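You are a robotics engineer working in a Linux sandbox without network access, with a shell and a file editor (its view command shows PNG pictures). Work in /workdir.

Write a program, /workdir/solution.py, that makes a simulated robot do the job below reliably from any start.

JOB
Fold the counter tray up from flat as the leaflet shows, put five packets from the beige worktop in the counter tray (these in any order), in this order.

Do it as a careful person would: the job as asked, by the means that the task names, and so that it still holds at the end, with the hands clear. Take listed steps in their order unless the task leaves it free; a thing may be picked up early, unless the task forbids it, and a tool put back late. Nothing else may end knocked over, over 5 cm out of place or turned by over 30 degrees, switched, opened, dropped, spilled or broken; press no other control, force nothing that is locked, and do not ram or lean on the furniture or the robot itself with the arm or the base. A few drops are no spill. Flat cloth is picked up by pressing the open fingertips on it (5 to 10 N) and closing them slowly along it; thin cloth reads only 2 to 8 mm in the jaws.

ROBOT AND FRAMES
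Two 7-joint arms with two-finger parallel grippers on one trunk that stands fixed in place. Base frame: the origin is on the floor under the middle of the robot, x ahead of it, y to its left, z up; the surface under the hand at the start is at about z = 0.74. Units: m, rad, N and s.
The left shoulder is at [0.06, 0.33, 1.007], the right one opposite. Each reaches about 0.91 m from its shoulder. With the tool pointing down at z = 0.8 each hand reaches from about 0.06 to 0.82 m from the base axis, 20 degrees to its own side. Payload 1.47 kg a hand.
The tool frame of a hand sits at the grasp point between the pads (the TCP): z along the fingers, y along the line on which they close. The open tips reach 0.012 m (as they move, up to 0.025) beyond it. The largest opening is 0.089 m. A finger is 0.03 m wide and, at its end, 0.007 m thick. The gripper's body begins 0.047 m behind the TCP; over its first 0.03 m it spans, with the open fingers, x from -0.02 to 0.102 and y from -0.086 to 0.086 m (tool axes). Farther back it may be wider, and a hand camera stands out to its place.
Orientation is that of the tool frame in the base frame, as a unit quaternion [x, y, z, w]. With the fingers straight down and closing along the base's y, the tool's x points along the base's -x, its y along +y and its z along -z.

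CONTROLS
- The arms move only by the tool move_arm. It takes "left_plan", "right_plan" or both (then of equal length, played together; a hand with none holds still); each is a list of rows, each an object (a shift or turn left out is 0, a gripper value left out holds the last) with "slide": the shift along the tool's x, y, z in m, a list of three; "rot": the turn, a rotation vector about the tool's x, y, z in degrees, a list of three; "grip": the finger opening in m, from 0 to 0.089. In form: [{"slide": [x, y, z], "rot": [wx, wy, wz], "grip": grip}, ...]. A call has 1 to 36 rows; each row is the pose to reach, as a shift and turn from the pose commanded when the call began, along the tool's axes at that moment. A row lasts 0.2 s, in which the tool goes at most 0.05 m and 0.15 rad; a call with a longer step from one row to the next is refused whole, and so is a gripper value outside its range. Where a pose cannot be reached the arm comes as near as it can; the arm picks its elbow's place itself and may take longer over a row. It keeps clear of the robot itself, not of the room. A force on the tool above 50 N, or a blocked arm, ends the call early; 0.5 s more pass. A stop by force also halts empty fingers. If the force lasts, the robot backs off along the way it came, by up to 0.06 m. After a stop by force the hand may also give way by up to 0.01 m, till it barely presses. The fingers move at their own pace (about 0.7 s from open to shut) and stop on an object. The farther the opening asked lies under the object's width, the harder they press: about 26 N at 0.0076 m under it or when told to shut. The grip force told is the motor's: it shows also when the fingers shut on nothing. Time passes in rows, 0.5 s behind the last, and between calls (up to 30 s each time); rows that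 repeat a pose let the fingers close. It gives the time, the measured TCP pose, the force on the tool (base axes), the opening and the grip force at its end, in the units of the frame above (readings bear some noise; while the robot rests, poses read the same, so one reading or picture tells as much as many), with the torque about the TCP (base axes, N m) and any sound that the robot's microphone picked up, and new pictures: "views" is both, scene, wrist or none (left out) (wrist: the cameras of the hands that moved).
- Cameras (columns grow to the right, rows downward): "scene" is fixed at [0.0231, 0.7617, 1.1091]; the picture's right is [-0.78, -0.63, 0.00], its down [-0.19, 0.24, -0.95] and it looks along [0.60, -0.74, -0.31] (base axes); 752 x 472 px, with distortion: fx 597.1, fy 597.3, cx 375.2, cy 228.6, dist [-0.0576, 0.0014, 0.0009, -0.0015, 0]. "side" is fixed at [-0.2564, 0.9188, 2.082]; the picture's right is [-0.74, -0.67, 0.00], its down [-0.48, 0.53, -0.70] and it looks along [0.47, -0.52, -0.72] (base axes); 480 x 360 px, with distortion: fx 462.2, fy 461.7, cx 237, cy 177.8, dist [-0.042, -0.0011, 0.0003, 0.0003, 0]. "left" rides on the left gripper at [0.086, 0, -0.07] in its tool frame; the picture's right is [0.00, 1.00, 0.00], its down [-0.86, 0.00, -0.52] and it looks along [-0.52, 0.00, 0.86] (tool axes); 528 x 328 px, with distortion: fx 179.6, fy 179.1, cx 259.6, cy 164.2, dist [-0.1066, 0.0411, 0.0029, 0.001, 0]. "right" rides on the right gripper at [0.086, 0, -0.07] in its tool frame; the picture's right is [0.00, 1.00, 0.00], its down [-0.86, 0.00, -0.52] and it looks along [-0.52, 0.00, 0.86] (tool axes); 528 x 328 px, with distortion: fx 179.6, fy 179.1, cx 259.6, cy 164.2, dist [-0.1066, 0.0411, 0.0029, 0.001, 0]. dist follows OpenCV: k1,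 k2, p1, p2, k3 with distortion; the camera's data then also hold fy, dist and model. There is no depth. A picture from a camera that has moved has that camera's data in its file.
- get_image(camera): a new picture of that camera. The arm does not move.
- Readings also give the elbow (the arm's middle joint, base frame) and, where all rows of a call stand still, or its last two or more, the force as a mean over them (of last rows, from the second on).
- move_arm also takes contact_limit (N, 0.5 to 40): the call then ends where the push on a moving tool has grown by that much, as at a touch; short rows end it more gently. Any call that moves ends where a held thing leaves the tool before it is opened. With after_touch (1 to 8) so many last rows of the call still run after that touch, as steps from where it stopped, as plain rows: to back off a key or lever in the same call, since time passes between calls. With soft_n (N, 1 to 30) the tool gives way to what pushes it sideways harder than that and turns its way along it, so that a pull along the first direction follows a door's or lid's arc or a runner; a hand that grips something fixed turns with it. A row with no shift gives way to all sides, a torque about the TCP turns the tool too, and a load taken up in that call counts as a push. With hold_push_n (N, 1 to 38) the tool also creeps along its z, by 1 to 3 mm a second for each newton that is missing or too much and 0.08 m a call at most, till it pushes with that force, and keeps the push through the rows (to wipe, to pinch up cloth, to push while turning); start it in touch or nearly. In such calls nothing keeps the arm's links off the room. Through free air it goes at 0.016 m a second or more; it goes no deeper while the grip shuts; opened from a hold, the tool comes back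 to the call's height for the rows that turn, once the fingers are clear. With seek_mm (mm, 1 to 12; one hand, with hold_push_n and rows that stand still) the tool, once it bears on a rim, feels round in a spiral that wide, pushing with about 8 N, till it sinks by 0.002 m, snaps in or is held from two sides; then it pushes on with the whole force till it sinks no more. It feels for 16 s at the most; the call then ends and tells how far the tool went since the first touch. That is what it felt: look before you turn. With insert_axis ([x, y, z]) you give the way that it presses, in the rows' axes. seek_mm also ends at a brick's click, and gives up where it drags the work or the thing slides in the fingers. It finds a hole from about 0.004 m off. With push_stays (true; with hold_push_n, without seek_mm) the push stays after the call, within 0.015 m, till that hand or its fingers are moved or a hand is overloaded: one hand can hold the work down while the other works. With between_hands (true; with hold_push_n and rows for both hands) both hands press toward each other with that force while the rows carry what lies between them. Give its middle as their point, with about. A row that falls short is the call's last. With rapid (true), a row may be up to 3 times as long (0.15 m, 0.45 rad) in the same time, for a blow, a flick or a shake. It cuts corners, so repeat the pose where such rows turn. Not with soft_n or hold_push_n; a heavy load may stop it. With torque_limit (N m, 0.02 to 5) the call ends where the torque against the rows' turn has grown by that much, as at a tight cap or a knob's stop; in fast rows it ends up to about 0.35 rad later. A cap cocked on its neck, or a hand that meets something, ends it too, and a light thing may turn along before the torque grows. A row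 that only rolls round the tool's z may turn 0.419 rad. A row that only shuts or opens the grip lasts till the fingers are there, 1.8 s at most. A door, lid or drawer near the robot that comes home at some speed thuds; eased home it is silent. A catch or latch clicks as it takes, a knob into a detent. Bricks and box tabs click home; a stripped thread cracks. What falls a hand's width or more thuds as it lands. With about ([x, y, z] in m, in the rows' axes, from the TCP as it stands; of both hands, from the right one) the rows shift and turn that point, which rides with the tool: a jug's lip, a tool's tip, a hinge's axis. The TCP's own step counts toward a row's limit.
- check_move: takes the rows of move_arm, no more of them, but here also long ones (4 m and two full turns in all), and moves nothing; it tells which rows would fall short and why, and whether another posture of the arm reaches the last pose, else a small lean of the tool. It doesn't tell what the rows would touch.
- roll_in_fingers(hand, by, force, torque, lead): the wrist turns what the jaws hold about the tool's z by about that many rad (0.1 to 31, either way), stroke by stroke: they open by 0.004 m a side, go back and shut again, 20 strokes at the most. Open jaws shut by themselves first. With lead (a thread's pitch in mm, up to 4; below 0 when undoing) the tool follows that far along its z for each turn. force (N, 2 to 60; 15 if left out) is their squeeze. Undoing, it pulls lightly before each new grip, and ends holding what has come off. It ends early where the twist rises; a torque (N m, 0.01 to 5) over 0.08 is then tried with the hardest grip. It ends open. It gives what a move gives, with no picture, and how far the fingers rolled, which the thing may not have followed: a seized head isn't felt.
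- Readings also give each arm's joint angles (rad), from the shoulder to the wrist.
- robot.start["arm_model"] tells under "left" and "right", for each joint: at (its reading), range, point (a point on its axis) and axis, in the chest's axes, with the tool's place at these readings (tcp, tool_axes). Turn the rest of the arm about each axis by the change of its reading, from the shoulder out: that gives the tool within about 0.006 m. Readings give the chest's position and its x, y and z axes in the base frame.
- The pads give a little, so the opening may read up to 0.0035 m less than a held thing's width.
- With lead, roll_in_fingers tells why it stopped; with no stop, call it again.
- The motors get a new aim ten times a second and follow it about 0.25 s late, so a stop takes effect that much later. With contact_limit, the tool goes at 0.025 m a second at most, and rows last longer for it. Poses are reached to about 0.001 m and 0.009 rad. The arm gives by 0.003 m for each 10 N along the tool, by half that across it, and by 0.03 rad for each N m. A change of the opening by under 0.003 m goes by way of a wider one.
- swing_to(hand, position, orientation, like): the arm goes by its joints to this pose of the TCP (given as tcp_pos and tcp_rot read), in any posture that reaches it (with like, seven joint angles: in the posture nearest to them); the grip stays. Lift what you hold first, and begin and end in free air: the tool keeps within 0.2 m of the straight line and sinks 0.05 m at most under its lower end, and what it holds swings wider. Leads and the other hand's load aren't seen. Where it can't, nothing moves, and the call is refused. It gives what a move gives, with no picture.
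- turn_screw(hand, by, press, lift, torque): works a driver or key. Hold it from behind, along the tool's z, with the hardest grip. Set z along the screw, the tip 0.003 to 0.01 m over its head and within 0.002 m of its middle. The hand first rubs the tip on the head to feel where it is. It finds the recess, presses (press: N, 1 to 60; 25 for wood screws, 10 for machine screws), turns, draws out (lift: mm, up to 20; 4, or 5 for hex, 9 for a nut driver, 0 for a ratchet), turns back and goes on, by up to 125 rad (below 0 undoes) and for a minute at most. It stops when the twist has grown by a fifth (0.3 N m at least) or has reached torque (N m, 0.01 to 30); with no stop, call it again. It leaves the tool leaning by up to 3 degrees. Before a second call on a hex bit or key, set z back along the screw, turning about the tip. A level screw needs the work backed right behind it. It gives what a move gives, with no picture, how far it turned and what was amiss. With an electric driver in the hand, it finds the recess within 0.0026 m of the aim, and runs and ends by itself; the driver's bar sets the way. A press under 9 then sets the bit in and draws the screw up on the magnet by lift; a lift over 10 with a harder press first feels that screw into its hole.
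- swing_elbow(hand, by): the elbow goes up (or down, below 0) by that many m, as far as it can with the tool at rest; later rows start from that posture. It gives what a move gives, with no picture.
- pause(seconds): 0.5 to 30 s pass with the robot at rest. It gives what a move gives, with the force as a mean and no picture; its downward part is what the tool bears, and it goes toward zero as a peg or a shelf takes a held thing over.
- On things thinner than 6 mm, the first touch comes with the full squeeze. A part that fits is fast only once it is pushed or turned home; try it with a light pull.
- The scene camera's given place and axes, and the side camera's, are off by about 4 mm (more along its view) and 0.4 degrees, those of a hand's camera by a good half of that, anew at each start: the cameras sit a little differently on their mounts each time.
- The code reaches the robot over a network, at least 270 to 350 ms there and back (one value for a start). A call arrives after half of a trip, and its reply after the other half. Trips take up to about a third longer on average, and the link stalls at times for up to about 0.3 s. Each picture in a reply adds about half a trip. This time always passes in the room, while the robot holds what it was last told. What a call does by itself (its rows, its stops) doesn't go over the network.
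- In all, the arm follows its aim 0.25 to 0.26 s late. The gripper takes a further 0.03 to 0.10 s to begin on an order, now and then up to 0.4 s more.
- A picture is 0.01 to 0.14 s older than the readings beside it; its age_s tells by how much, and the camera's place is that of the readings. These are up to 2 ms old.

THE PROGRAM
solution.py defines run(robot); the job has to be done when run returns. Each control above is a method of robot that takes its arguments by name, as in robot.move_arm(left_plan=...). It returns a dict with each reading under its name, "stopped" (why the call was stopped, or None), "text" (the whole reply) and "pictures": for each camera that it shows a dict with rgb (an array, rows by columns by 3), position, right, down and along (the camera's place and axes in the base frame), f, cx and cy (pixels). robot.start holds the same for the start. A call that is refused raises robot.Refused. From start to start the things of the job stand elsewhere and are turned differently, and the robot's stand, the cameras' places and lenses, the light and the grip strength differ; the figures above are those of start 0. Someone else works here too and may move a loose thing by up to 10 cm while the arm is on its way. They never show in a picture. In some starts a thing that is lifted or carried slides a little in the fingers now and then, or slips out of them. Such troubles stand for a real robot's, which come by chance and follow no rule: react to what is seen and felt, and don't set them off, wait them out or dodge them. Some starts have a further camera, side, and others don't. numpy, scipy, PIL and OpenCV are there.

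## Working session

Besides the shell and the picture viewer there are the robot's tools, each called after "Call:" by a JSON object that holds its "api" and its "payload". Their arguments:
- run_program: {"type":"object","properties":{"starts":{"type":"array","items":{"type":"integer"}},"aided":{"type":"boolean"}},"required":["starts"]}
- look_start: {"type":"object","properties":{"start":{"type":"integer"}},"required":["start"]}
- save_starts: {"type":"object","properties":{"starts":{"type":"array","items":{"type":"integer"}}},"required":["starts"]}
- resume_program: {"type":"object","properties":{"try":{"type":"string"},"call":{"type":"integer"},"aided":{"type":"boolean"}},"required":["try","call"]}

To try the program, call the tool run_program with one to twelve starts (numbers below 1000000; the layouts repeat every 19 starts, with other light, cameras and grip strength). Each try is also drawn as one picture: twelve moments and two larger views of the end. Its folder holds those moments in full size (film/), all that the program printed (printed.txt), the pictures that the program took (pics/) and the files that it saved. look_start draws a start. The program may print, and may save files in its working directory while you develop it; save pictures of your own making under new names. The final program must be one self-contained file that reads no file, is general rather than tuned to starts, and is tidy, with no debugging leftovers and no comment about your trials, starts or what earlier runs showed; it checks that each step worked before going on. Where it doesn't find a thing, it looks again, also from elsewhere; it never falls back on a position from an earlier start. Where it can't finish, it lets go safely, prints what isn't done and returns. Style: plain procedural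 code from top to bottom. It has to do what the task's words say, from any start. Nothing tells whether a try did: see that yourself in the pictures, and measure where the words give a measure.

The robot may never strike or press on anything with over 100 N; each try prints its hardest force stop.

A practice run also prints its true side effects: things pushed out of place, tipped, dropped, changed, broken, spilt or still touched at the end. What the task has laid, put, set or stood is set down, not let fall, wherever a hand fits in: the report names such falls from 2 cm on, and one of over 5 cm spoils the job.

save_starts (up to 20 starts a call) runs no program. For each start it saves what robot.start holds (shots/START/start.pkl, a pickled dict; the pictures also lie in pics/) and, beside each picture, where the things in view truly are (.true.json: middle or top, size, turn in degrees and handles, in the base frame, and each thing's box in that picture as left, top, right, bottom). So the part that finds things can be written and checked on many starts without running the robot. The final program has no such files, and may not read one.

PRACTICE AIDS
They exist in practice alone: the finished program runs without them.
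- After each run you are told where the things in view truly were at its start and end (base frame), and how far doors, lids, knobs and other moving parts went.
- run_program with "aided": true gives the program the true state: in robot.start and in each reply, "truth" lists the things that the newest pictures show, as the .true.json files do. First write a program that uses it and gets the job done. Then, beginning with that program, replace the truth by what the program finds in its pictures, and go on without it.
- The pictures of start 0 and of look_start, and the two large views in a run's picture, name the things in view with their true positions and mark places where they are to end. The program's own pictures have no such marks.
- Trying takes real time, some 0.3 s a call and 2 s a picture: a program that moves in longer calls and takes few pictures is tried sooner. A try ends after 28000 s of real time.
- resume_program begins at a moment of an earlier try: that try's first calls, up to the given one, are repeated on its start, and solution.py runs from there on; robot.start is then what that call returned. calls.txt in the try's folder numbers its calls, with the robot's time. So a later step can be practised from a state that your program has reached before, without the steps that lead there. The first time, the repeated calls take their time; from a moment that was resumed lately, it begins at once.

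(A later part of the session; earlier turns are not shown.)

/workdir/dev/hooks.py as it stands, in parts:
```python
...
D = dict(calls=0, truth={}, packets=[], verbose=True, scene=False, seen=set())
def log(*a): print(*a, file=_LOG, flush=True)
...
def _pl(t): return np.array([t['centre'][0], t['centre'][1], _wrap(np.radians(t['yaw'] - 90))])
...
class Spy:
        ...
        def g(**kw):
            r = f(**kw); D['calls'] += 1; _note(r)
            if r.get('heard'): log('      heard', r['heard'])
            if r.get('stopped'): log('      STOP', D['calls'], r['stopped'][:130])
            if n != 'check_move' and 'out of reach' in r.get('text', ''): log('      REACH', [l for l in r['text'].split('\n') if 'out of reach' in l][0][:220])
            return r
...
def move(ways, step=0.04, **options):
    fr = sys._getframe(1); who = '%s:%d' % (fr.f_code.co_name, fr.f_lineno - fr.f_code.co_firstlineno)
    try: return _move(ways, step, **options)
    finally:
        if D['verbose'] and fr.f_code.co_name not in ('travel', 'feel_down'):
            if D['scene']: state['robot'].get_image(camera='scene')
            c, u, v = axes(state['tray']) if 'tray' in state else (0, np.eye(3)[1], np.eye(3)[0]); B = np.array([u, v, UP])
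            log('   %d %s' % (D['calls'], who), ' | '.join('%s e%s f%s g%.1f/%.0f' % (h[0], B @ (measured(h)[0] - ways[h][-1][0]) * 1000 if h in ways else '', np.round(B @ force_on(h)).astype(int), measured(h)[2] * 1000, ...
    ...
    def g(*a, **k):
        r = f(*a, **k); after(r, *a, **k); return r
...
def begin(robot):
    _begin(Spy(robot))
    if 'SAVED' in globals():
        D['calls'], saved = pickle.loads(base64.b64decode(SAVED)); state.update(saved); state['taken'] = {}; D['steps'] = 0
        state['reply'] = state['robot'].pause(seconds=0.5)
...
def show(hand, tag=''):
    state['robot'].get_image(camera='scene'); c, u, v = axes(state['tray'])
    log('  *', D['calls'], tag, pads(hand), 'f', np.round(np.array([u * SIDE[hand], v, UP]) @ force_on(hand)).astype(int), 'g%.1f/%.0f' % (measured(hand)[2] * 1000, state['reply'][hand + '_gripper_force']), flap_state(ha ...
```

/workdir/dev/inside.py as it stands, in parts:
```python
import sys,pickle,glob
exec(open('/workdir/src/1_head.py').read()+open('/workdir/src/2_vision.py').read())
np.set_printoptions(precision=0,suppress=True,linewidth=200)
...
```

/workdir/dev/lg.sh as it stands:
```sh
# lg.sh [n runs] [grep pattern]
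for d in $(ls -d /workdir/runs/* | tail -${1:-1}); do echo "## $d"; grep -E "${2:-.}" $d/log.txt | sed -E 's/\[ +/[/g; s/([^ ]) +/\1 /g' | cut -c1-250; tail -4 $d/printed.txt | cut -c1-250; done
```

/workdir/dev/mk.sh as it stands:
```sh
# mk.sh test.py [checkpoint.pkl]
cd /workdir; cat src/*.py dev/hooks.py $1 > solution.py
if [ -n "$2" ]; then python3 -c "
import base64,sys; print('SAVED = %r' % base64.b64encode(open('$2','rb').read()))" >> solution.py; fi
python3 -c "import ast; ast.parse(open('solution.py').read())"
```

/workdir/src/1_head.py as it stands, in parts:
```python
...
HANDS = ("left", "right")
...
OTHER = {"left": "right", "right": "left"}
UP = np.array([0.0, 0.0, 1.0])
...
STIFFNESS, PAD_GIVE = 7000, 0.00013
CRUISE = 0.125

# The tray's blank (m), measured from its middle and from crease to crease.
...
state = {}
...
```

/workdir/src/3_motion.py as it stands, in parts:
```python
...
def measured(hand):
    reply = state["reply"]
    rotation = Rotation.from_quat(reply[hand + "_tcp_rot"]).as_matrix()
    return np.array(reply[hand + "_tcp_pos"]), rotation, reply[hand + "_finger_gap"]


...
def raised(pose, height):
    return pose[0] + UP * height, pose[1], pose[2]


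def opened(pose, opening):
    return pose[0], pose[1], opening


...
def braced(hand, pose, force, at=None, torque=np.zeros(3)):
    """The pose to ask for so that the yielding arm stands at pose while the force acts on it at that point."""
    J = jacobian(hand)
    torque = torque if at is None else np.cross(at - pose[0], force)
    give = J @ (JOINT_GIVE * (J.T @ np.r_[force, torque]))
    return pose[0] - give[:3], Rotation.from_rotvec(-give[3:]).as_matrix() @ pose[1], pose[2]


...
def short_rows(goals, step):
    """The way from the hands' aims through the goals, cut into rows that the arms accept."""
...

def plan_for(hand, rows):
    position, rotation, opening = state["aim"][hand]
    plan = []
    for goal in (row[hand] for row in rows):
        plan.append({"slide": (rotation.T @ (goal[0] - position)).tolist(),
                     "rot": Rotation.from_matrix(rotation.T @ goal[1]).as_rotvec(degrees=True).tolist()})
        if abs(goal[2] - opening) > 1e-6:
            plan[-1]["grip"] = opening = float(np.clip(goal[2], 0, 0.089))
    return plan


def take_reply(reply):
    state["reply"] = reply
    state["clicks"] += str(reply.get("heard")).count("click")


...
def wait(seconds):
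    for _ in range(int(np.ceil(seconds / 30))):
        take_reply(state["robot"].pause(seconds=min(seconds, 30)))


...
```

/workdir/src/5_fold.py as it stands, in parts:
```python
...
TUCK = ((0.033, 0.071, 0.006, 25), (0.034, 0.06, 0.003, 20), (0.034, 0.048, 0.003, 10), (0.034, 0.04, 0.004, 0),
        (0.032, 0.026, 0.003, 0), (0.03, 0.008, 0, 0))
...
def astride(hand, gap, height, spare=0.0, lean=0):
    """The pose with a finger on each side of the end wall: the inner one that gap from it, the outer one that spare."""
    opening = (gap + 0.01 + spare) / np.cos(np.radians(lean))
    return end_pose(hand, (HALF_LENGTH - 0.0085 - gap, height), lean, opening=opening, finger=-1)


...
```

```bash
cd /workdir && cat > dev/locks.py <<'EOF'
import re,sys,glob
for f in sorted(sum((glob.glob('/workdir/runs/%s_*/log.txt'%n) for n in sys.argv[1:]),[])):
    L=open(f).read().replace('np.float64','').split('\n'); out=[]; cur=None; hand=None
    for l in L:
        if re.search(r'(roll_end|gather_end):\d+ ',l):
            if cur is None or any(x.startswith('L') for x in cur): cur=[]; out.append(cur)
            m=re.search(r'([lr]) e\[[^]]*\] f\[([^\]]*)\] g([\d.]+)/(\d+)',l)
            cur[:]=[m.group(1)+l.split()[0], 'T%s/%s'%m.group(3,4)]
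        elif cur is not None and re.search(r'(lock_end|press_end|draw_end):\d+ ',l):
            m=re.search(r'%s e\[[^]]*\] f\[([^\]]*)\] g([\d.]+)/(\d+)'%cur[0][0],l)
            if m: cur.append('%s%s:%.0f/%s,z%s'%('L' if 'press_end' not in l else 'P',re.search(r'_end:(\d+)',l).group(1),float(m.group(2)),m.group(3),m.group(1).split()[2]))
        elif cur is not None and 'heard' in l: cur.append('CLICK%d'%l.count('click'))
        elif cur is not None and 'FAILED' in l and 'fold_end' in l: cur.append('FAIL')
    print(f.split('/')[-2])
    for c in out: print('   ',' '.join(x for x in c if not re.match(r'P(5|9):|L(12|14):(29|30|31)/',x)))
EOF
python3 dev/locks.py 088 089 090 093 097 | cut -c1-170; for i in 1 2 3 4; do echo bak$i; sed -n '/^def lock_end/,/^def /p' src_bak$i/5_fold.py | head -14; done
```

```text
088_start1
    l251 T47.9/1 L2:43/5,z0 L5:9/20,z0 L9:9/12,z1 CLICK2 L11:9/12,z20 L15:0/20,z0 L17:0/20,z16 L18:0/19,z26 L19:0/20,z0
    r297 T47.9/1 L2:40/1,z1 L5:9/20,z6 L9:10/17,z0 CLICK2 L11:10/17,z26 L15:0/21,z1 L17:0/19,z13 L18:0/19,z26 L19:0/20,z1
088_start10
    l180 T47.5/1 L2:42/2,z1 L5:9/20,z0 L9:9/19,z0 CLICK2 L11:10/19,z22 L15:0/22,z1 L17:0/22,z10 L18:0/22,z26 L19:0/22,z0
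    r224 T48.7/1 L2:40/4,z0 L5:9/18,z1 L9:9/19,z0 CLICK2 L11:9/19,z23 L15:0/22,z0 L17:0/22,z15 L18:0/22,z26 L19:0/22,z0
088_start5
    l220 T47.5/1 L2:40/2,z0 L5:9/22,z2 L9:9/19,z1 CLICK2 L11:9/19,z23 L15:0/23,z0 L17:0/22,z16 L18:0/22,z26 L19:0/23,z0
    r265 T48.5/1 L2:41/1,z2 L5:9/20,z0 L9:9/20,z0 CLICK2 L11:9/16,z20 L15:0/23,z0 L17:0/23,z14 L18:0/22,z26 L19:0/22,z0
088_start7
    l221 T48.4/1 L2:41/2,z0 L5:9/27,z0 L9:9/20,z0 CLICK2 L11:10/16,z22 L15:0/23,z0 L17:0/22,z9 L18:0/22,z28 L19:0/23,z0
    r267 T49.3/1 L2:40/1,z2 L5:9/19,z3 L9:10/19,z1 CLICK2 L11:10/20,z25 L15:0/22,z1 L17:0/22,z12 L18:0/22,z27 L19:0/22,z0
088_start8
    l215 T48.6/1 L2:42/2,z1 L5:9/18,z0 L9:10/14,z0 CLICK2 L11:9/11,z16 L15:0/17,z0 L17:0/16,z15 L18:0/17,z27 L19:0/17,z0
    r259 T47.6/1 L2:40/2,z0 L5:9/17,z-1 L9:10/14,z0 CLICK2 L11:9/12,z15 L15:0/16,z0 L17:0/15,z10 L18:0/15,z26 L19:0/17,z0
088_start9
    l264 T48.9/1 L2:40/1,z0 L5:9/19,z1 L9:10/18,z1 CLICK2 L11:10/19,z23 L15:0/23,z-1 L17:0/23,z8 L18:0/23,z26 L19:0/23,z0
    r312 T47.6/0 L2:41/2,z1 L5:9/22,z0 L9:9/15,z0 L11:9/15,z4 L15:0/20,z0 CLICK2 L17:0/22,z14 L18:0/22,z26 L19:0/20,z0
089_start11
    l273 T48.6/0 L2:40/2,z1 L5:9/15,z0 L9:9/19,z1 CLICK2 L11:9/20,z25 L15:0/23,z0 L17:0/22,z15 L18:0/22,z26 L19:0/23,z-1
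    r319 T48.7/1 L2:40/1,z1 L5:9/21,z4 L9:10/19,z0 CLICK2 L11:9/18,z22 L15:0/23,z0 L17:0/23,z16 L18:0/22,z26 L19:0/23,z0
089_start12
    l251 T49.1/1 L2:40/2,z0 L5:9/20,z0 L9:9/20,z0 L11:9/19,z21 L15:0/20,z0 CLICK2 L17:0/20,z11 L18:0/20,z25 L19:0/20,z0
    r295 T47.9/1 L2:42/6,z0 L5:9/19,z0 L9:9/19,z0 CLICK2 L11:10/19,z25 L15:0/23,z0 L17:0/23,z13 L18:0/22,z26 L19:0/23,z0
089_start13
    l269 T48.8/1 L2:41/2,z-1 L5:9/28,z0 L9:9/14,z-1 L11:9/14,z2 L15:0/20,z0 L17:0/20,z8 L18:0/20,z27 L19:0/20,z0 FAIL
    l332 T62.3/0 L2:42/0,z-1 L5:9/21,z0 L9:9/19,z0 L11:9/20,z23 L15:0/23,z0 CLICK2 L17:0/22,z17 L18:0/22,z28 L19:0/23,z0
    r378 T47.6/1 L2:40/2,z-1 L5:9/23,z4 L9:10/20,z1 CLICK2 L11:10/19,z24 L15:0/22,z-1 L17:0/22,z6 L18:0/22,z25 L19:0/22,z0
089_start14
    l239 T48.3/1 L2:42/4,z0 L5:9/15,z0 L9:9/19,z0 CLICK2 L11:9/19,z25 L15:0/23,z-1 L17:0/22,z12 L18:0/22,z27 L19:0/23,z0
    r286 T52.3/0 L2:40/1,z2 L5:9/18,z1 L9:9/19,z0 CLICK2 L11:9/19,z25 L15:0/23,z0 L17:0/22,z16 L18:0/22,z25 L19:0/23,z0
089_start15
    l238 T48.7/1 L2:42/3,z0 L5:9/22,z0 L9:9/20,z0 CLICK2 L11:9/19,z23 L15:0/22,z0 L17:0/23,z18 L18:0/23,z28 L19:0/23,z0
    r285 T48.3/1 L2:41/1,z1 L5:9/22,z0 L9:9/19,z0 CLICK2 L11:10/19,z21 L15:0/23,z0 L17:0/23,z10 L18:0/23,z27 L19:0/23,z0
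089_start16
    l223 T47.5/0 L2:41/2,z2 L5:9/20,z0 L9:9/19,z0 CLICK2 L11:9/19,z22 L15:0/23,z0 L17:0/22,z15 L18:0/23,z26 L19:0/23,z1
    r269 T48.0/1 L2:42/5,z1 L5:9/22,z1 L9:9/19,z0 CLICK2 L11:9/15,z18 L15:0/23,z0 L17:0/22,z10 L18:0/22,z25 L19:0/23,z0
089_start17
    l247 T48.2/1 L2:41/2,z2 L5:9/20,z0 L9:9/20,z0 CLICK2 L11:9/20,z27 L15:0/23,z0 L17:0/22,z15 L18:0/23,z27 L19:0/23,z-1
    r291 T47.8/0 L2:40/2,z1 L5:9/28,z4 L9:9/20,z1 CLICK2 L11:9/20,z25 L15:0/23,z0 L17:0/23,z10 L18:0/22,z28 L19:0/23,z1
089_start18
    l248 T48.7/1 L2:43/5,z0 L5:9/10,z0 L9:9/12,z0 L11:9/12,z7 L15:0/17,z-1 CLICK2 L17:0/17,z14 L18:0/17,z26 L19:0/17,z-1
    r294 T48.3/1 L2:42/1,z1 L5:9/18,z0 L9:9/12,z0 CLICK2 L11:9/12,z16 L15:0/17,z0 L17:0/15,z16 L18:0/15,z28 L19:0/17,z0
090_start0
    l224 T48.6/1 L2:40/2,z-2 L5:9/23,z1 L9:9/18,z0 L11:9/18,z11 L14:9/18,z17 L15:30/0,z0 L18:0/18,z1 CLICK2 L20:0/18,z15 L21:0/19,z26 L22:0/19,z2
    r268 T47.5/0 L2:40/2,z1 L5:9/15,z1 L9:10/15,z-1 CLICK2 L11:9/15,z23 L15:30/0,z-1 L18:0/21,z1 L20:0/20,z9 L21:0/20,z26 L22:0/22,z1
090_start12
    l249 T48.8/1 L2:42/5,z0 L5:9/20,z0 L9:9/20,z0 L11:9/19,z22 L15:30/0,z0 L18:0/23,z0 CLICK2 L20:0/22,z12 L21:0/22,z27 L22:0/23,z0
    r296 T48.4/0 L2:40/1,z0 L5:9/18,z2 L9:10/18,z1 CLICK2 L11:10/17,z25 L15:30/0,z0 L18:0/23,z0 L20:0/22,z13 L21:0/22,z25 L22:0/23,z0
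090_start2
    l246 T48.3/1 L2:42/5,z0 L5:9/14,z1 L9:9/20,z0 CLICK2 L11:9/20,z27 L15:29/0,z0 L18:0/23,z0 L20:0/22,z13 L21:0/23,z26 L22:0/22,z1
    r290 T48.6/0 L2:41/1,z1 L5:9/15,z0 L9:9/16,z-1 CLICK2 L11:9/16,z20 L15:30/0,z0 L18:0/23,z0 L20:0/22,z8 L21:0/22,z27 L22:0/23,z1
090_start3
    l245 T48.1/1 L2:32/6,z0 L5:9/28,z-1 L9:9/20,z-1 L11:9/19,z7 L14:9/20,z11 L14:9/20,z16 L15:30/0,z0 L18:0/21,z0 L20:0/21,z9 CLICK2 L21:0/21,z25 L22:0/21,z0
    r292 T48.3/1 L2:41/1,z1 L5:9/14,z0 L9:9/20,z0 CLICK2 L11:9/17,z18 L15:30/0,z0 L18:0/23,z0 L20:0/22,z14 L21:0/22,z27 L22:0/23,z0
093_start19
    l232 T47.8/1 L2:42/3,z0 L5:10/17,z0 L9:9/12,z0 CLICK2 L11:10/13,z18 P7:0/17,z11 P8:0/18,z24
    r278 T49.0/1 L2:41/1,z0 L5:9/18,z0 L9:10/12,z0 CLICK2 L11:10/12,z19 P7:0/18,z16 P8:0/18,z26
093_start20
    l247 T48.3/1 L2:41/3,z-1 L5:9/19,z0 L9:10/20,z0 CLICK2 L11:10/20,z23 P7:0/22,z14 P8:0/22,z26
    r294 T48.2/1 L2:40/2,z2 L5:9/23,z0 L9:9/20,z1 CLICK2 L11:9/20,z23 P7:0/22,z14 P8:0/22,z26
093_start22
    l234 T47.3/1 L2:41/2,z0 L5:9/17,z0 L9:9/20,z3 CLICK2 L11:10/20,z26 P7:0/22,z17 P8:0/22,z27
    r282 T47.7/1 L2:40/7,z0 L5:9/20,z0 L9:10/24,z0 CLICK2 L11:10/23,z30 P7:0/22,z11 P8:0/22,z25
093_start25
    l217 T47.4/0 L2:45/11,z0 L5:9/28,z0 L9:9/12,z1 CLICK2 L11:9/13,z17 P7:0/23,z18 P8:0/22,z25
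    r264 T48.6/1 L2:41/2,z1 L5:9/15,z1 L9:10/16,z0 CLICK2 L11:10/16,z20 P7:0/22,z16 P8:0/22,z25
093_start28
    l319 T48.8/1 L2:41/2,z0 L5:9/18,z3 L9:9/19,z0 CLICK2 L11:10/19,z24 P7:0/22,z8 P8:0/22,z27
    r366 T48.2/1 L2:47/15,z1 FAIL
    r404 T48.2/0 L2:40/0,z1 L5:3/25,z1 L9:4/0,z0 L11:4/0,z6 P7:3/25,z-1 P8:3/25,z28 FAIL
    r453 T47.2/0 L2:40/0,z0 L5:4/25,z0 L9:4/0,z1 L11:4/0,z9 P7:0/22,z0 P8:0/22,z24 FAIL
    r499 T51.1/2 L2:40/0,z1 L5:3/25,z0 L9:4/0,z0 L11:4/0,z6 P7:0/23,z0 P8:0/22,z26 FAIL
    r548 T48.3/0 L2:40/0,z-1 L5:3/25,z0 L9:4/0,z0 L11:4/0,z6 P7:0/23,z0 P8:0/22,z26 FAIL
093_start32
    l289 T48.6/1 L2:41/0,z0 L5:3/25,z0 L9:4/0,z0 L11:4/0,z4 P7:0/23,z0 P8:0/22,z28 FAIL
    l357 T47.8/1 L2:43/6,z0 L5:9/16,z0 L9:9/19,z0 CLICK2 L11:9/20,z23 P7:0/22,z9 P8:0/22,z25
    r404 T47.6/1 L2:50/14,z-1 L5:9/22,z0 L9:9/19,z0 CLICK2 L11:10/19,z21 P7:0/22,z6 P8:0/22,z25
093_start33
    l233 T47.5/1 L2:45/9,z0 L5:10/21,z-1 L9:10/18,z1 CLICK2 L11:9/18,z23 P7:0/20,z12 P8:0/20,z26
    r279 T48.8/1 L2:40/1,z2 L5:9/20,z10 L9:9/17,z0 CLICK2 L11:10/15,z20 P7:0/20,z16 P8:0/20,z25
093_start37
    l277 T47.7/0 L2:40/0,z0 L5:3/25,z1 L9:4/0,z0 L11:4/0,z7 P7:0/23,z0 P8:0/22,z28 FAIL
    l339 T48.0/1 L2:41/2,z0 L5:9/28,z0 L9:9/20,z0 CLICK2 L11:9/20,z23 P7:0/22,z16 P8:0/22,z26
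    r384 T47.3/0 L2:40/2,z0 L5:10/22,z0 L9:10/19,z0 CLICK2 L11:10/19,z24 P7:0/22,z12 P8:0/22,z28
097_start28
    l307 T47.4/1 L3:41/3,z3 L5:9/16,z1 L11:9/16,z0 CLICK2 L13:10/16,z23 P7:0/22,z11 P8:0/22,z27
    r354 T47.8/1 L3:41/3,z3 L5:9/18,z0 L11:9/18,z-1 L13:9/18,z14 CLICK2 P7:0/22,z15 P8:0/23,z26
097_start47
    l207 T47.4/1 L3:41/2,z2 L5:9/17,z0 L11:9/18,z1 CLICK2 L13:10/19,z26 P7:0/22,z9 P8:0/22,z27
    r256 T49.4/0 L3:41/3,z3 L5:10/28,z0 L11:10/17,z2 L13:10/17,z5 P7:0/20,z14 P8:0/21,z26 FAIL
097_start51
    l256 T48.3/1 L3:42/4,z1 L5:9/18,z0 L11:9/17,z0 CLICK2 L13:9/17,z23 P7:0/19,z15 P8:0/19,z25
    r304 T52.4/0 L3:51/22,z0 L5:50/19,z0 L11:48/20,z-1 L13:48/19,z7 L14:48/19,z-1 P7:48/20,z-1 P8:47/21,z25 FAIL
    r351 T62.4/1 L3:43/9,z3 L5:43/23,z6 L11:42/21,z-1 L13:41/21,z9 L14:41/24,z-1 P7:41/24,z0 P8:41/21,z25 FAIL
    r409 T66.6/10 L3:39/0,z0 L5:23/22,z5 L11:23/23,z0 L13:21/23,z17 P7:0/19,z2 P8:0/19,z26 FAIL
    r466 T62.2/1 L3:40/1,z1 L5:4/22,z2 FAIL
    r501 T61.4/0 L3:40/1,z1 L5:3/22,z2 FAIL
    r536 T62.7/0 L3:40/1,z1 L5:3/22,z3 FAIL
097_start56
    l261 T47.8/1 L3:40/3,z1 L5:10/19,z-1 L11:10/20,z-1 CLICK2 L13:10/16,z18 P7:0/22,z12 P8:0/22,z27
    r312 T47.6/1 L3:41/3,z2 L5:9/13,z3 L11:9/20,z0 CLICK2 L13:10/20,z22 P7:0/23,z13 P8:0/23,z25
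bak1
bak2
def lock_end(hand):
    """Pinch the end wall shut, draw its inner half down till the tabs stand in their slots, and press them home."""
    move({hand: [astride(hand, *stage) for stage in TUCK[3:]]}, 0.004)
    low, high = astride(hand, 0, 0.006), astride(hand, 0, 0.015)
    move({hand: [astride(hand, gap, 0.006) for gap in np.linspace(0.024, 0, 5)] + [opened(low, 0)] * 2}, 0.004)
    for _ in range(5):
        if measured(hand)[2] > 4 * CARD:
            wait(2)
    move({hand: [opened(low, 0.018)] * 2 + [opened(high, 0.018)] + [opened(high, 0.004)] * 2}, 0.005)
    drawn = opened(raised(high, -0.008), 0.004)
    move({hand: [braced(hand, drawn, UP * 15)] * 4}, 0.002)
    move({hand: [drawn, opened(drawn, 0.03), opened(drawn, 0.03), raised(opened(drawn, 0.03), 0.08)]})
    c, u, v = axes(state["tray"])
    top = tips_at(c + u * SIDE[hand] * (HALF_LENGTH - 0.006) + UP * 0.056, pointing_down(v))
bak3
def lock_end(hand):
    """Pinch the end wall shut, draw its inner half down till the tabs stand in their slots, and press them home."""
    move({hand: [astride(hand, *stage) for stage in TUCK[3:]]}, 0.004)
    low, high = astride(hand, 0, 0.006), astride(hand, 0, 0.015)
    move({hand: [astride(hand, gap, 0.006) for gap in np.linspace(0.024, 0, 5)] + [opened(low, 0)] * 2}, 0.004)
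    for _ in range(5):
        if measured(hand)[2] > 4 * CARD:
            wait(2)
    move({hand: [opened(low, 0.018)] * 2 + [opened(high, 0.018)] + [opened(high, 0.004)] * 2}, 0.005)
    drawn = opened(raised(high, -0.008), 0.004)
    move({hand: [braced(hand, drawn, UP * 15)] * 4}, 0.002)
    move({hand: [drawn, opened(drawn, 0.03), opened(drawn, 0.03), raised(opened(drawn, 0.03), 0.08)]})
    c, u, v = axes(state["tray"])
    top = tips_at(c + u * SIDE[hand] * (HALF_LENGTH - 0.006) + UP * 0.056, pointing_down(v))
bak4
def lock_end(hand):
    """Pinch the end wall shut, draw its inner half down till the tabs stand in their slots, and press them home."""
    move({hand: [astride(hand, *stage) for stage in TUCK[3:]]}, 0.004)
    low, high = astride(hand, 0, 0.006), astride(hand, 0, 0.015)
    move({hand: [astride(hand, gap, 0.006) for gap in np.linspace(0.024, 0, 5)] + [opened(low, 0)] * 2}, 0.004)
    for _ in range(5):
        if measured(hand)[2] > 4 * CARD:
            wait(2)
    move({hand: [opened(low, 0.018)] * 2 + [opened(high, 0.018)] + [opened(high, 0.004)] * 2}, 0.005)
    drawn = opened(raised(high, -0.008), 0.004)
    move({hand: [braced(hand, drawn, UP * 15)] * 4}, 0.002)
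    move({hand: [drawn, opened(drawn, 0.03), opened(drawn, 0.03), raised(opened(drawn, 0.03), 0.08)]})
    c, u, v = axes(state["tray"])
    top = tips_at(c + u * SIDE[hand] * (HALF_LENGTH - 0.006) + UP * 0.056, pointing_down(v))
```

```bash
cd /workdir && cat >> dev/hooks.py <<'EOF'
def rowwise(hand, poses, step, tag='', every=1):
    rows = short_rows([{hand: p} for p in poses], step)
    for i in range(0, len(rows), every):
        move({hand: [r[hand] for r in rows[i:i + every]]}, 0.05); show(hand, tag)
def sync(hand):
    D['verbose'] = False
    state['robot'].get_image(camera='scene')
    state['aim'] = {h: measured(h) for h in HANDS}
    state['tray'] = _pl(D['truth']['counter tray']); show(hand, 'start')
EOF
cat > dev/t.py <<'EOF'
def run(robot):
    begin(robot); hand = 'right'; sync(hand)
    state['aim']['left'] = opened(state['aim']['left'], 0)
    rowwise(hand, [astride(hand, *s) for s in TUCK[:3]], 0.004, 'tuck', 2)
    rowwise(hand, [astride(hand, *s) for s in TUCK[3:]], 0.004, 'tuck2', 2)
EOF
sh dev/mk.sh dev/t.py runs/097_start51/cp_270.pkl; grep -E 'confirmed' runs/097_start51/log.txt | sed -n '16,22p' | cut -c1-80
```

```text
  confirmed err [-0.9  0.9  0.6] share 0.97 sd [0.3 0.2 0.1]
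  confirmed err [ 0.5 -0.6  0.2] share 1.00 sd [0.5 0.3 0.2]
  confirmed err [-0.1 -0.4  0.2] share 1.00 sd [0.6 0.4 0.2]
  confirmed err [ 0.7  1.9 -0.2] share 1.00 sd [0.6 0.7 0.3]
  confirmed err [ 0.6  1.9 -0.2] share 1.00 sd [0.6 0.7 0.3]
  confirmed err [-0.2  1.1 -0.4] share 0.94 sd [0.5 0.4 0.3]
  confirmed err [-0.4  1.4 -0.4] share 0.96 sd [0.6 0.4 0.3]
```

Call:
{"api": "resume_program", "payload": {"try": "097_start51", "call": 303, "aided": true}}

```text
start 51: the program ran to its end; ended at 653 s after 22 calls; force stops 0; side effects: counter tray is still touched; counter tray right side is still touched; counter tray right inner is still touched; picture: runs/099_start51/film.png
truly, at the start (base frame, m): counter tray middle [0.585, 0.008, 0.741], turned -91.0 degrees; packet middle [0.463, 0.286, 0.76], turned -81.0 degrees; counter tray inside top [0.589, 0.008, 0.743], turned -91.0 degrees; packet middle [0.653, -0.437, 0.76], turned -61.0 degrees; packet middle [0.457, -0.302, 0.76], turned -79.0 degrees; packet middle [0.541, 0.342, 0.76], turned -91.0 degrees; packet middle [0.735, 0.294, 0.76], turned -80.0 degrees; counter tray left front ear middle [0.487, 0.194, 0.741], turned to 0.0 degrees (shut 90.0, open 0.0); counter tray right front ear middle [0.48, -0.174, 0.741], turned to 0.0 degrees (shut 90.0, open 0.0); counter tray left wall top middle [0.589, 0.218, 0.741], turned to 0.0 degrees (shut 90.0, open 0.0); counter tray left outer wall middle [0.589, 0.188, 0.741], turned to 0.0 degrees (shut 90.0, open 0.0); counter tray left inner wall middle [0.59, 0.247, 0.741], turned to 0.0 degrees (shut 90.0, open 0.0); counter tray front wall middle [0.482, 0.01, 0.741], turned to 0.0 degrees (shut 90.0, open 0.0);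 counter tray right outer wall middle [0.581, -0.172, 0.741], turned to 0.0 degrees (shut 90.0, open 0.0); counter tray right wall top middle [0.581, -0.202, 0.741], turned to 0.0 degrees (shut 90.0, open 0.0); counter tray right inner wall middle [0.58, -0.231, 0.741], turned to 0.0 degrees (shut 90.0, open 0.0)
truly, at the end (base frame, m): counter tray middle [0.509, 0.034, 0.741], turned -80.0 degrees; packet middle [0.586, 0.4, 0.76], turned -91.0 degrees; counter tray inside top [0.513, 0.035, 0.743], turned -80.0 degrees; packet middle [0.465, 0.421, 0.76], turned -80.0 degrees; packet middle [0.457, -0.302, 0.76], turned -79.0 degrees; packet middle [0.735, 0.294, 0.76], turned -80.0 degrees; packet middle [0.653, -0.437, 0.76], turned -61.0 degrees; counter tray right inner wall middle [0.532, -0.095, 0.773], turned to 45.7 degrees (shut 90.0, open 0.0); counter tray right outer wall middle [0.536, -0.117, 0.768], turned to 88.4 degrees (shut 90.0, open 0.0); counter tray right wall top middle [0.535, -0.114, 0.794], turned to 97.5 degrees (shut 90.0, open 0.0); counter tray right front ear middle [0.492, -0.121, 0.769], turned to 89.5 degrees (shut 90.0, open 0.0); counter tray right back ear middle [0.578, -0.106, 0.769], turned to 89.5 degrees (shut 90.0, open 0.0); counter tray left inner wall middle [0.483, 0.179, 0.768], turned to 85.5 degrees (shut 90.0, open 0.0); counter tray left outer wall middle [0.482, 0.186, 0.768], turned to 89.5 degrees (shut 90.0, open 0.0); counter tray left wall top middle [0.482, 0.182, 0.794], turned to 93.7 degrees (shut 90.0, open 0.0); counter tray left front ear middle [0.439, 0.174, 0.769], turned to 89.6 degrees (shut 90.0, open 0.0)
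truly, parts that move: counter tray left front ear turns from 90 (shut) to 0 (open) degrees: 0 at the start, -27.8 to 147.6 on the way, 89.6 at the end; counter tray right front ear turns from 90 (shut) to 0 (open) degrees: 0 at the start, -27.8 to 153.1 on the way, 89.5 at the end; counter tray left wall top turns from 90 (shut) to 0 (open) degrees: 0 at the start, 0 to 97.8 on the way, 93.7 at the end; counter tray left outer wall turns from 90 (shut) to 0 (open) degrees: 0 at the start, 0 to 91.7 on the way, 89.5 at the end; counter tray left inner wall turns from 90 (shut) to 0 (open) degrees: 0 at the start, 0 to 110.1 on the way, 85.5 at the end; counter tray front wall turns from 90 (shut) to 0 (open) degrees: 0 at the start, -0.1 to 147.9 on the way, 86.2 at the end; counter tray right outer wall turns from 90 (shut) to 0 (open) degrees: 0 at the start, 0 to 90.5 on the way, 88.4 at the end; counter tray right wall top turns from 90 (shut) to 0 (open) degrees: 0 at the start, 0 to 98.5 on the way, 97.5 at the end
```

```bash
cd /workdir && sh dev/lg.sh 1
```

```text
## /workdir/runs/099_start51
  * 273 start in(115,73) out(171,58) lean 15 f [0 0 2] g58.4/1 F 90 47 22 edge(101,77) E nan 90 tilt 0 z -0.5 tray [0. 0. 0.]
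  * 275 tuck in(112,71) out(161,49) lean 25 f [2 1 2] g54.4/0 F 90 49 22 edge(100,74) E nan 90 tilt 0 z -0.5 tray [0. 0. 0.]
  * 277 tuck in(110,60) out(157,43) lean 20 f [-1 1 3] g50.4/2 F 90 64 24 edge(97,60) E 91 90 tilt 0 z -0.5 tray [0. 0. 0.]
  * 279 tuck in(111,48) out(158,40) lean 10 f [0 -2 2] g47.9/1 F 89 80 23 edge(98,45) E 91 90 tilt 0 z -0.5 tray [0. 0. 0.]
  * 281 tuck2 in(111,40) out(159,40) lean -0 f [0 0 2] g47.9/1 F 90 90 22 edge(100,36) E 91 90 tilt 0 z -0.5 tray [0. 0. 0.]
  * 283 tuck2 in(111,33) out(158,33) lean -0 f [-2 1 1] g46.9/1 F 90 98 23 edge(103,29) E 90 90 tilt 0 z -0.5 tray [0. 0. 0.]
  * 285 tuck2 in(112,26) out(158,26) lean -0 f [-2 0 3] g45.5/1 F 90 98 31 edge(108,23) E 90 90 tilt 0 z -0.5 tray [0. 0. 0.]
  * 287 tuck2 in(114,20) out(157,20) lean -0 f [-2 1 3] g43.3/1 F 90 98 38 edge(112,18) E 90 90 tilt 0 z -0.5 tray [0. 0. 0.]
  * 289 tuck2 in(115,12) out(156,12) lean 0 f [-1 -1 3] g41.1/1 F 90 98 44 edge(116,14) E 90 90 tilt 0 z -0.5 tray [0. 0. 0.]
      STOP 290 stopped in row 1 (right hand): the held thing left the tool; the commanded pose is now the measured one
  * 292 tuck2 in(114,9) out(155,9) lean 0 f [-1 -1 1] g40.6/1 F 88 98 46 edge(117,15) E 90 90 tilt 0 z -0.5 tray [-2. -1. 0.]
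```

```bash
cd /workdir && cat > dev/t.py <<'EOF'
def run(robot):
    begin(robot); hand = HAND; sync(hand)
    state['aim'][OTHER[hand]] = opened(state['aim'][OTHER[hand]], 0)
    move({hand: [astride(hand, *s) for s in TUCK[:3]]}, 0.004); show(hand, 'tuck')
    move({hand: [astride(hand, *s) for s in ((0.0345, 0.042, 0.004), (0.0305, 0.033, 0.003), (0.024, 0.0255, 0.002))]}, 0.004); show(hand, 'half')
    move({OTHER[hand]: [raised(opened(measured(OTHER[hand]), 0), height) for height in (0.005, 0.08)]}); show(hand, 'free')
    move({hand: [astride(hand, *s) for s in ((0.016, 0.02, 0.001), (0.0066, 0.0165))]}, 0.004); show(hand, 'near')
    high = astride(hand, 0, 0.016)
    move({hand: [high] + [opened(high, 0)] * 2}, 0.004); show(hand, 'pinch')
    wait(2); show(hand, 'wait')
    drawn = opened(raised(high, -0.008), 0)
    move({hand: [braced(hand, drawn, UP * 15)] * 4}, 0.002); show(hand, 'drawn')
HAND = 'right'
EOF
sh dev/mk.sh dev/t.py runs/097_start51/cp_270.pkl
```

```text
(no output)
```

Call:
{"api": "resume_program", "payload": {"try": "097_start51", "call": 303, "aided": true}}

```text
start 51: the program ran to its end; ended at 650 s after 17 calls; force stops 0; side effects: counter tray right side is still touched; counter tray right inner is still touched; picture: runs/100_start51/film.png
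truly, at the start (base frame, m): counter tray middle [0.585, 0.008, 0.741], turned -91.0 degrees; packet middle [0.463, 0.286, 0.76], turned -81.0 degrees; counter tray inside top [0.589, 0.008, 0.743], turned -91.0 degrees; packet middle [0.653, -0.437, 0.76], turned -61.0 degrees; packet middle [0.457, -0.302, 0.76], turned -79.0 degrees; packet middle [0.541, 0.342, 0.76], turned -91.0 degrees; packet middle [0.735, 0.294, 0.76], turned -80.0 degrees; counter tray left front ear middle [0.487, 0.194, 0.741], turned to 0.0 degrees (shut 90.0, open 0.0); counter tray right front ear middle [0.48, -0.174, 0.741], turned to 0.0 degrees (shut 90.0, open 0.0); counter tray left wall top middle [0.589, 0.218, 0.741], turned to 0.0 degrees (shut 90.0, open 0.0); counter tray left outer wall middle [0.589, 0.188, 0.741], turned to 0.0 degrees (shut 90.0, open 0.0); counter tray left inner wall middle [0.59, 0.247, 0.741], turned to 0.0 degrees (shut 90.0, open 0.0); counter tray front wall middle [0.482, 0.01, 0.741], turned to 0.0 degrees (shut 90.0, open 0.0); counter tray right outer wall middle [0.581, -0.172, 0.741], turned to 0.0 degrees (shut 90.0, open 0.0); counter tray right wall top middle [0.581, -0.202, 0.741], turned to 0.0 degrees (shut 90.0, open 0.0); counter tray right inner wall middle [0.58, -0.231, 0.741], turned to 0.0 degrees (shut 90.0, open 0.0)
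truly, at the end (base frame, m): counter tray middle [0.509, 0.029, 0.741], turned -80.0 degrees; packet middle [0.586, 0.4, 0.76], turned -91.0 degrees; counter tray inside top [0.513, 0.03, 0.743], turned -80.0 degrees; packet middle [0.465, 0.421, 0.76], turned -80.0 degrees; packet middle [0.457, -0.302, 0.76], turned -79.0 degrees; packet middle [0.735, 0.294, 0.76], turned -80.0 degrees; packet middle [0.653, -0.437, 0.76], turned -61.0 degrees; counter tray right wall top middle [0.536, -0.119, 0.795], turned to 90.5 degrees (shut 90.0, open 0.0); counter tray right inner wall middle [0.534, -0.108, 0.77], turned to 72.0 degrees (shut 90.0, open 0.0); counter tray right outer wall middle [0.536, -0.122, 0.768], turned to 88.8 degrees (shut 90.0, open 0.0); counter tray right back ear middle [0.579, -0.111, 0.769], turned to 89.5 degrees (shut 90.0, open 0.0); counter tray left wall top middle [0.483, 0.177, 0.794], turned to 93.7 degrees (shut 90.0, open 0.0); counter tray left inner wall middle [0.484, 0.173, 0.768], turned to 85.5 degrees (shut 90.0, open 0.0); counter tray left outer wall middle [0.482, 0.181, 0.768], turned to 89.5 degrees (shut 90.0, open 0.0); counter tray left front ear middle [0.44, 0.169, 0.769], turned to 89.6 degrees (shut 90.0, open 0.0); counter tray left back ear middle [0.526, 0.185, 0.769], turned to 89.6 degrees (shut 90.0, open 0.0)
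truly, parts that move: counter tray left front ear turns from 90 (shut) to 0 (open) degrees: 0 at the start, 0 to 89.6 on the way, 89.6 at the end; counter tray right front ear turns from 90 (shut) to 0 (open) degrees: 0 at the start, 0 to 0 on the way, 0 at the end; counter tray left wall top turns from 90 (shut) to 0 (open) degrees: 0 at the start, 0 to 93.7 on the way, 93.7 at the end; counter tray left outer wall turns from 90 (shut) to 0 (open) degrees: 0 at the start, 0 to 89.5 on the way, 89.5 at the end; counter tray left inner wall turns from 90 (shut) to 0 (open) degrees: 0 at the start, 0 to 85.5 on the way, 85.5 at the end; counter tray front wall turns from 90 (shut) to 0 (open) degrees: 0 at the start, 0 to 86.1 on the way, 86.1 at the end; counter tray right outer wall turns from 90 (shut) to 0 (open) degrees: 0 at the start, 0 to 90.5 on the way, 88.8 at the end; counter tray right wall top turns from 90 (shut) to 0 (open) degrees: 0 at the start, 0 to 98.3 on the way, 90.5 at the end
```

```bash
cd /workdir && sh dev/lg.sh 1
```

```text
## /workdir/runs/100_start51
  * 273 start in(115,73) out(171,58) lean 15 f [0 0 2] g58.4/1 F 90 47 22 edge(101,77) E 91 nan tilt 0 z -0.5 tray [0. 0. 0.]
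  * 275 tuck in(109,49) out(160,40) lean 10 f [-1 1 3] g52.0/3 F 89 81 23 edge(99,45) E 91 nan tilt 0 z -0.5 tray [0. 0. 0.]
  * 277 half in(121,27) out(157,27) lean -0 f [-1 1 4] g36.0/1 F 89 98 38 edge(112,18) E 91 nan tilt 0 z -0.5 tray [0. 0. 0.]
  * 279 free in(120,26) out(156,26) lean -0 f [-1 1 3] g36.0/0 F 89 98 39 edge(112,18) E 90 nan tilt 0 z -0.5 tray [0. 1. 0.]
  * 281 near in(133,20) out(155,20) lean 0 f [-1 -2 9] g21.5/16 F 89 97 63 edge(129,8) E 90 nan tilt 0 z -0.5 tray [-1. 0. 0.]
  * 283 pinch in(135,21) out(156,20) lean 1 f [-1 -1 9] g20.9/23 F 89 94 67 edge(130,8) E 90 nan tilt 0 z -0.5 tray [-2. 3. 0.]
  * 285 wait in(134,20) out(155,20) lean 0 f [-1 0 10] g20.5/22 F 89 92 70 edge(131,8) E 90 nan tilt 0 z -0.5 tray [-2. 4. 0.]
  * 287 drawn in(135,20) out(155,20) lean 0 f [1 -7 36] g20.5/21 F 89 91 72 edge(131,8) E 90 nan tilt 0 z -0.5 tray [-2. 4. 0.]
```

```bash
cd /workdir && python3 - <<'EOF'
p='src/3_motion.py'; s=open(p).read()
old=s[s.index('def plan_for('):s.index('def take_reply')]
new='''def plan_for(hand, rows):
    """The rows as move_arm takes them. The opening goes in steps that the fingers take without a detour."""
    position, rotation, opening = state["aim"][hand]
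    plan, final = [], rows[-1][hand][2]
    for goal in (row[hand] for row in rows):
        plan.append({"slide": (rotation.T @ (goal[0] - position)).tolist(),
                     "rot": Rotation.from_matrix(rotation.T @ goal[1]).as_rotvec(degrees=True).tolist()})
        grip = final if abs(final - goal[2]) < GRIP_STEP else goal[2]
        if abs(grip - opening) > (GRIP_STEP if len(plan) < len(rows) else 1e-6):
            plan[-1]["grip"] = opening = float(np.clip(grip, 0, 0.089))
    return plan


'''
open(p,'w').write(s.replace(old,new))
p='src/1_head.py'; s=open(p).read()
s=s.replace("CRUISE = 0.125\n","CRUISE, GRIP_STEP = 0.125, 0.0032\n")
open(p,'w').write(s)
EOF
cat > dev/t.py <<'EOF'
def run(robot):
    begin(robot); hand = HAND; sync(hand)
    state['aim'][OTHER[hand]] = opened(state['aim'][OTHER[hand]], 0)
    move({hand: [astride(hand, *s) for s in TUCK[:3]]}, 0.004); show(hand, 'tuck')
    move({hand: [astride(hand, *s) for s in ((0.0345, 0.042, 0.003), (0.0305, 0.033, 0.003), (0.024, 0.0255, 0.002))]}, 0.004); show(hand, 'half')
    move({hand: [astride(hand, 0.024, 0.0065, 0.002)]}, 0.004); show(hand, 'passed')
    move({OTHER[hand]: [raised(opened(measured(OTHER[hand]), 0), height) for height in (0.005, 0.08)]}); show(hand, 'free')
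    low, high = astride(hand, 0, 0.006), astride(hand, 0, 0.015)
    move({hand: [astride(hand, gap, 0.006) for gap in np.linspace(0.018, 0, 4)] + [opened(low, 0)] * 2}, 0.004); show(hand, 'pinch')
    move({hand: [opened(low, 0.018)] * 2 + [opened(high, 0.018)] + [opened(high, 0.004)] * 2}, 0.005); show(hand, 'regrip')
    drawn = opened(raised(high, -0.008), 0.004)
    move({hand: [braced(hand, drawn, UP * 15)] * 4}, 0.002); show(hand, 'drawn')
HAND = 'right'
EOF
sh dev/mk.sh dev/t.py runs/097_start51/cp_270.pkl
```

```text
(no output)
```

Call:
{"api": "resume_program", "payload": {"try": "097_start51", "call": 303, "aided": true}}

```text
start 51: the program ran to its end; ended at 651 s after 17 calls; force stops 0; side effects: counter tray right side is still touched; counter tray right inner is still touched; picture: runs/101_start51/film.png
truly, at the start (base frame, m): counter tray middle [0.585, 0.008, 0.741], turned -91.0 degrees; packet middle [0.463, 0.286, 0.76], turned -81.0 degrees; counter tray inside top [0.589, 0.008, 0.743], turned -91.0 degrees; packet middle [0.653, -0.437, 0.76], turned -61.0 degrees; packet middle [0.457, -0.302, 0.76], turned -79.0 degrees; packet middle [0.541, 0.342, 0.76], turned -91.0 degrees; packet middle [0.735, 0.294, 0.76], turned -80.0 degrees; counter tray left front ear middle [0.487, 0.194, 0.741], turned to 0.0 degrees (shut 90.0, open 0.0); counter tray right front ear middle [0.48, -0.174, 0.741], turned to 0.0 degrees (shut 90.0, open 0.0); counter tray left wall top middle [0.589, 0.218, 0.741], turned to 0.0 degrees (shut 90.0, open 0.0); counter tray left outer wall middle [0.589, 0.188, 0.741], turned to 0.0 degrees (shut 90.0, open 0.0); counter tray left inner wall middle [0.59, 0.247, 0.741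], turned to 0.0 degrees (shut 90.0, open 0.0); counter tray front wall middle [0.482, 0.01, 0.741], turned to 0.0 degrees (shut 90.0, open 0.0); counter tray right outer wall middle [0.581, -0.172, 0.741], turned to 0.0 degrees (shut 90.0, open 0.0); counter tray right wall top middle [0.581, -0.202, 0.741], turned to 0.0 degrees (shut 90.0, open 0.0); counter tray right inner wall middle [0.58, -0.231, 0.741], turned to 0.0 degrees (shut 90.0, open 0.0)
truly, at the end (base frame, m): counter tray middle [0.509, 0.034, 0.741], turned -80.0 degrees; packet middle [0.586, 0.4, 0.76], turned -91.0 degrees; counter tray inside top [0.513, 0.034, 0.743], turned -80.0 degrees; packet middle [0.465, 0.421, 0.76], turned -80.0 degrees; packet middle [0.457, -0.302, 0.76], turned -79.0 degrees; packet middle [0.735, 0.294, 0.76], turned -80.0 degrees; packet middle [0.653, -0.437, 0.76], turned -61.0 degrees; counter tray right inner wall middle [0.534, -0.111, 0.769], turned to 100.0 degrees (shut 90.0, open 0.0); counter tray right outer wall middle [0.535, -0.117, 0.768], turned to 90.2 degrees (shut 90.0, open 0.0); counter tray right wall top middle [0.535, -0.114, 0.795], turned to 80.4 degrees (shut 90.0, open 0.0); counter tray right back ear middle [0.578, -0.107, 0.769], turned to 89.8 degrees (shut 90.0, open 0.0); counter tray left wall top middle [0.483, 0.182, 0.794], turned to 93.7 degrees (shut 90.0, open 0.0); counter tray left inner wall middle [0.484, 0.178, 0.768], turned to 85.5 degrees (shut 90.0, open 0.0); counter tray left outer wall middle [0.483, 0.185, 0.768], turned to 89.5 degrees (shut 90.0, open 0.0); counter tray left front ear middle [0.44, 0.174, 0.769], turned to 89.6 degrees (shut 90.0, open 0.0); counter tray front wall middle [0.432, 0.02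, 0.768], turned to 86.1 degrees (shut 90.0, open 0.0)
truly, parts that move: counter tray left front ear turns from 90 (shut) to 0 (open) degrees: 0 at the start, 0 to 89.6 on the way, 89.6 at the end; counter tray right front ear turns from 90 (shut) to 0 (open) degrees: 0 at the start, 0 to 0 on the way, 0 at the end; counter tray left wall top turns from 90 (shut) to 0 (open) degrees: 0 at the start, 0 to 93.7 on the way, 93.7 at the end; counter tray left outer wall turns from 90 (shut) to 0 (open) degrees: 0 at the start, 0 to 89.5 on the way, 89.5 at the end; counter tray left inner wall turns from 90 (shut) to 0 (open) degrees: 0 at the start, 0 to 85.5 on the way, 85.5 at the end; counter tray front wall turns from 90 (shut) to 0 (open) degrees: 0 at the start, 0 to 86.1 on the way, 86.1 at the end; counter tray right outer wall turns from 90 (shut) to 0 (open) degrees: 0 at the start, 0 to 90.5 on the way, 90.2 at the end; counter tray right wall top turns from 90 (shut) to 0 (open) degrees: 0 at the start, 0 to 97.8 on the way, 80.4 at the end
```

```bash
cd /workdir && sh dev/lg.sh 1
```

```text
## /workdir/runs/101_start51
  * 273 start in(115,73) out(171,58) lean 15 f [0 0 2] g58.4/1 F 90 47 22 edge(101,77) E 91 nan tilt 0 z -0.5 tray [0. 0. 0.]
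  * 275 tuck in(111,49) out(159,41) lean 10 f [0 0 3] g48.4/1 F 90 78 24 edge(98,46) E 91 nan tilt 0 z -0.5 tray [0. 0. 0.]
  * 277 half in(121,26) out(157,26) lean -0 f [-1 1 3] g36.4/1 F 89 98 40 edge(113,18) E 90 nan tilt 0 z -0.5 tray [0. 0. 0.]
  * 279 passed in(120,6) out(156,6) lean -0 f [-2 0 1] g36.4/1 F 89 98 52 edge(121,12) E 90 nan tilt 0 z -0.5 tray [0. 0. 0.]
  * 281 free in(119,6) out(156,6) lean -0 f [-1 0 -1] g37.3/2 F 89 98 50 edge(120,12) E 90 nan tilt 0 z 0.5 tray [-2. 1. 0.]
  * 283 pinch in(145,5) out(154,5) lean -0 f [1 -1 1] g9.3/20 F 90 72 108 edge(146,7) E 90 nan tilt 0 z 0.5 tray [-2. 0. 0.]
  * 285 regrip in(146,14) out(155,14) lean -0 f [0 0 1] g9.5/16 F 90 79 101 edge(147,6) E 90 nan tilt 0 z 0.5 tray [-2. -1. 0.]
      heard click, click
  * 287 drawn in(146,13) out(155,13) lean -0 f [0 -1 22] g9.1/16 F 90 80 100 edge(147,6) E 90 nan tilt 0 z -0.5 tray [-2. -1. 0.]
```

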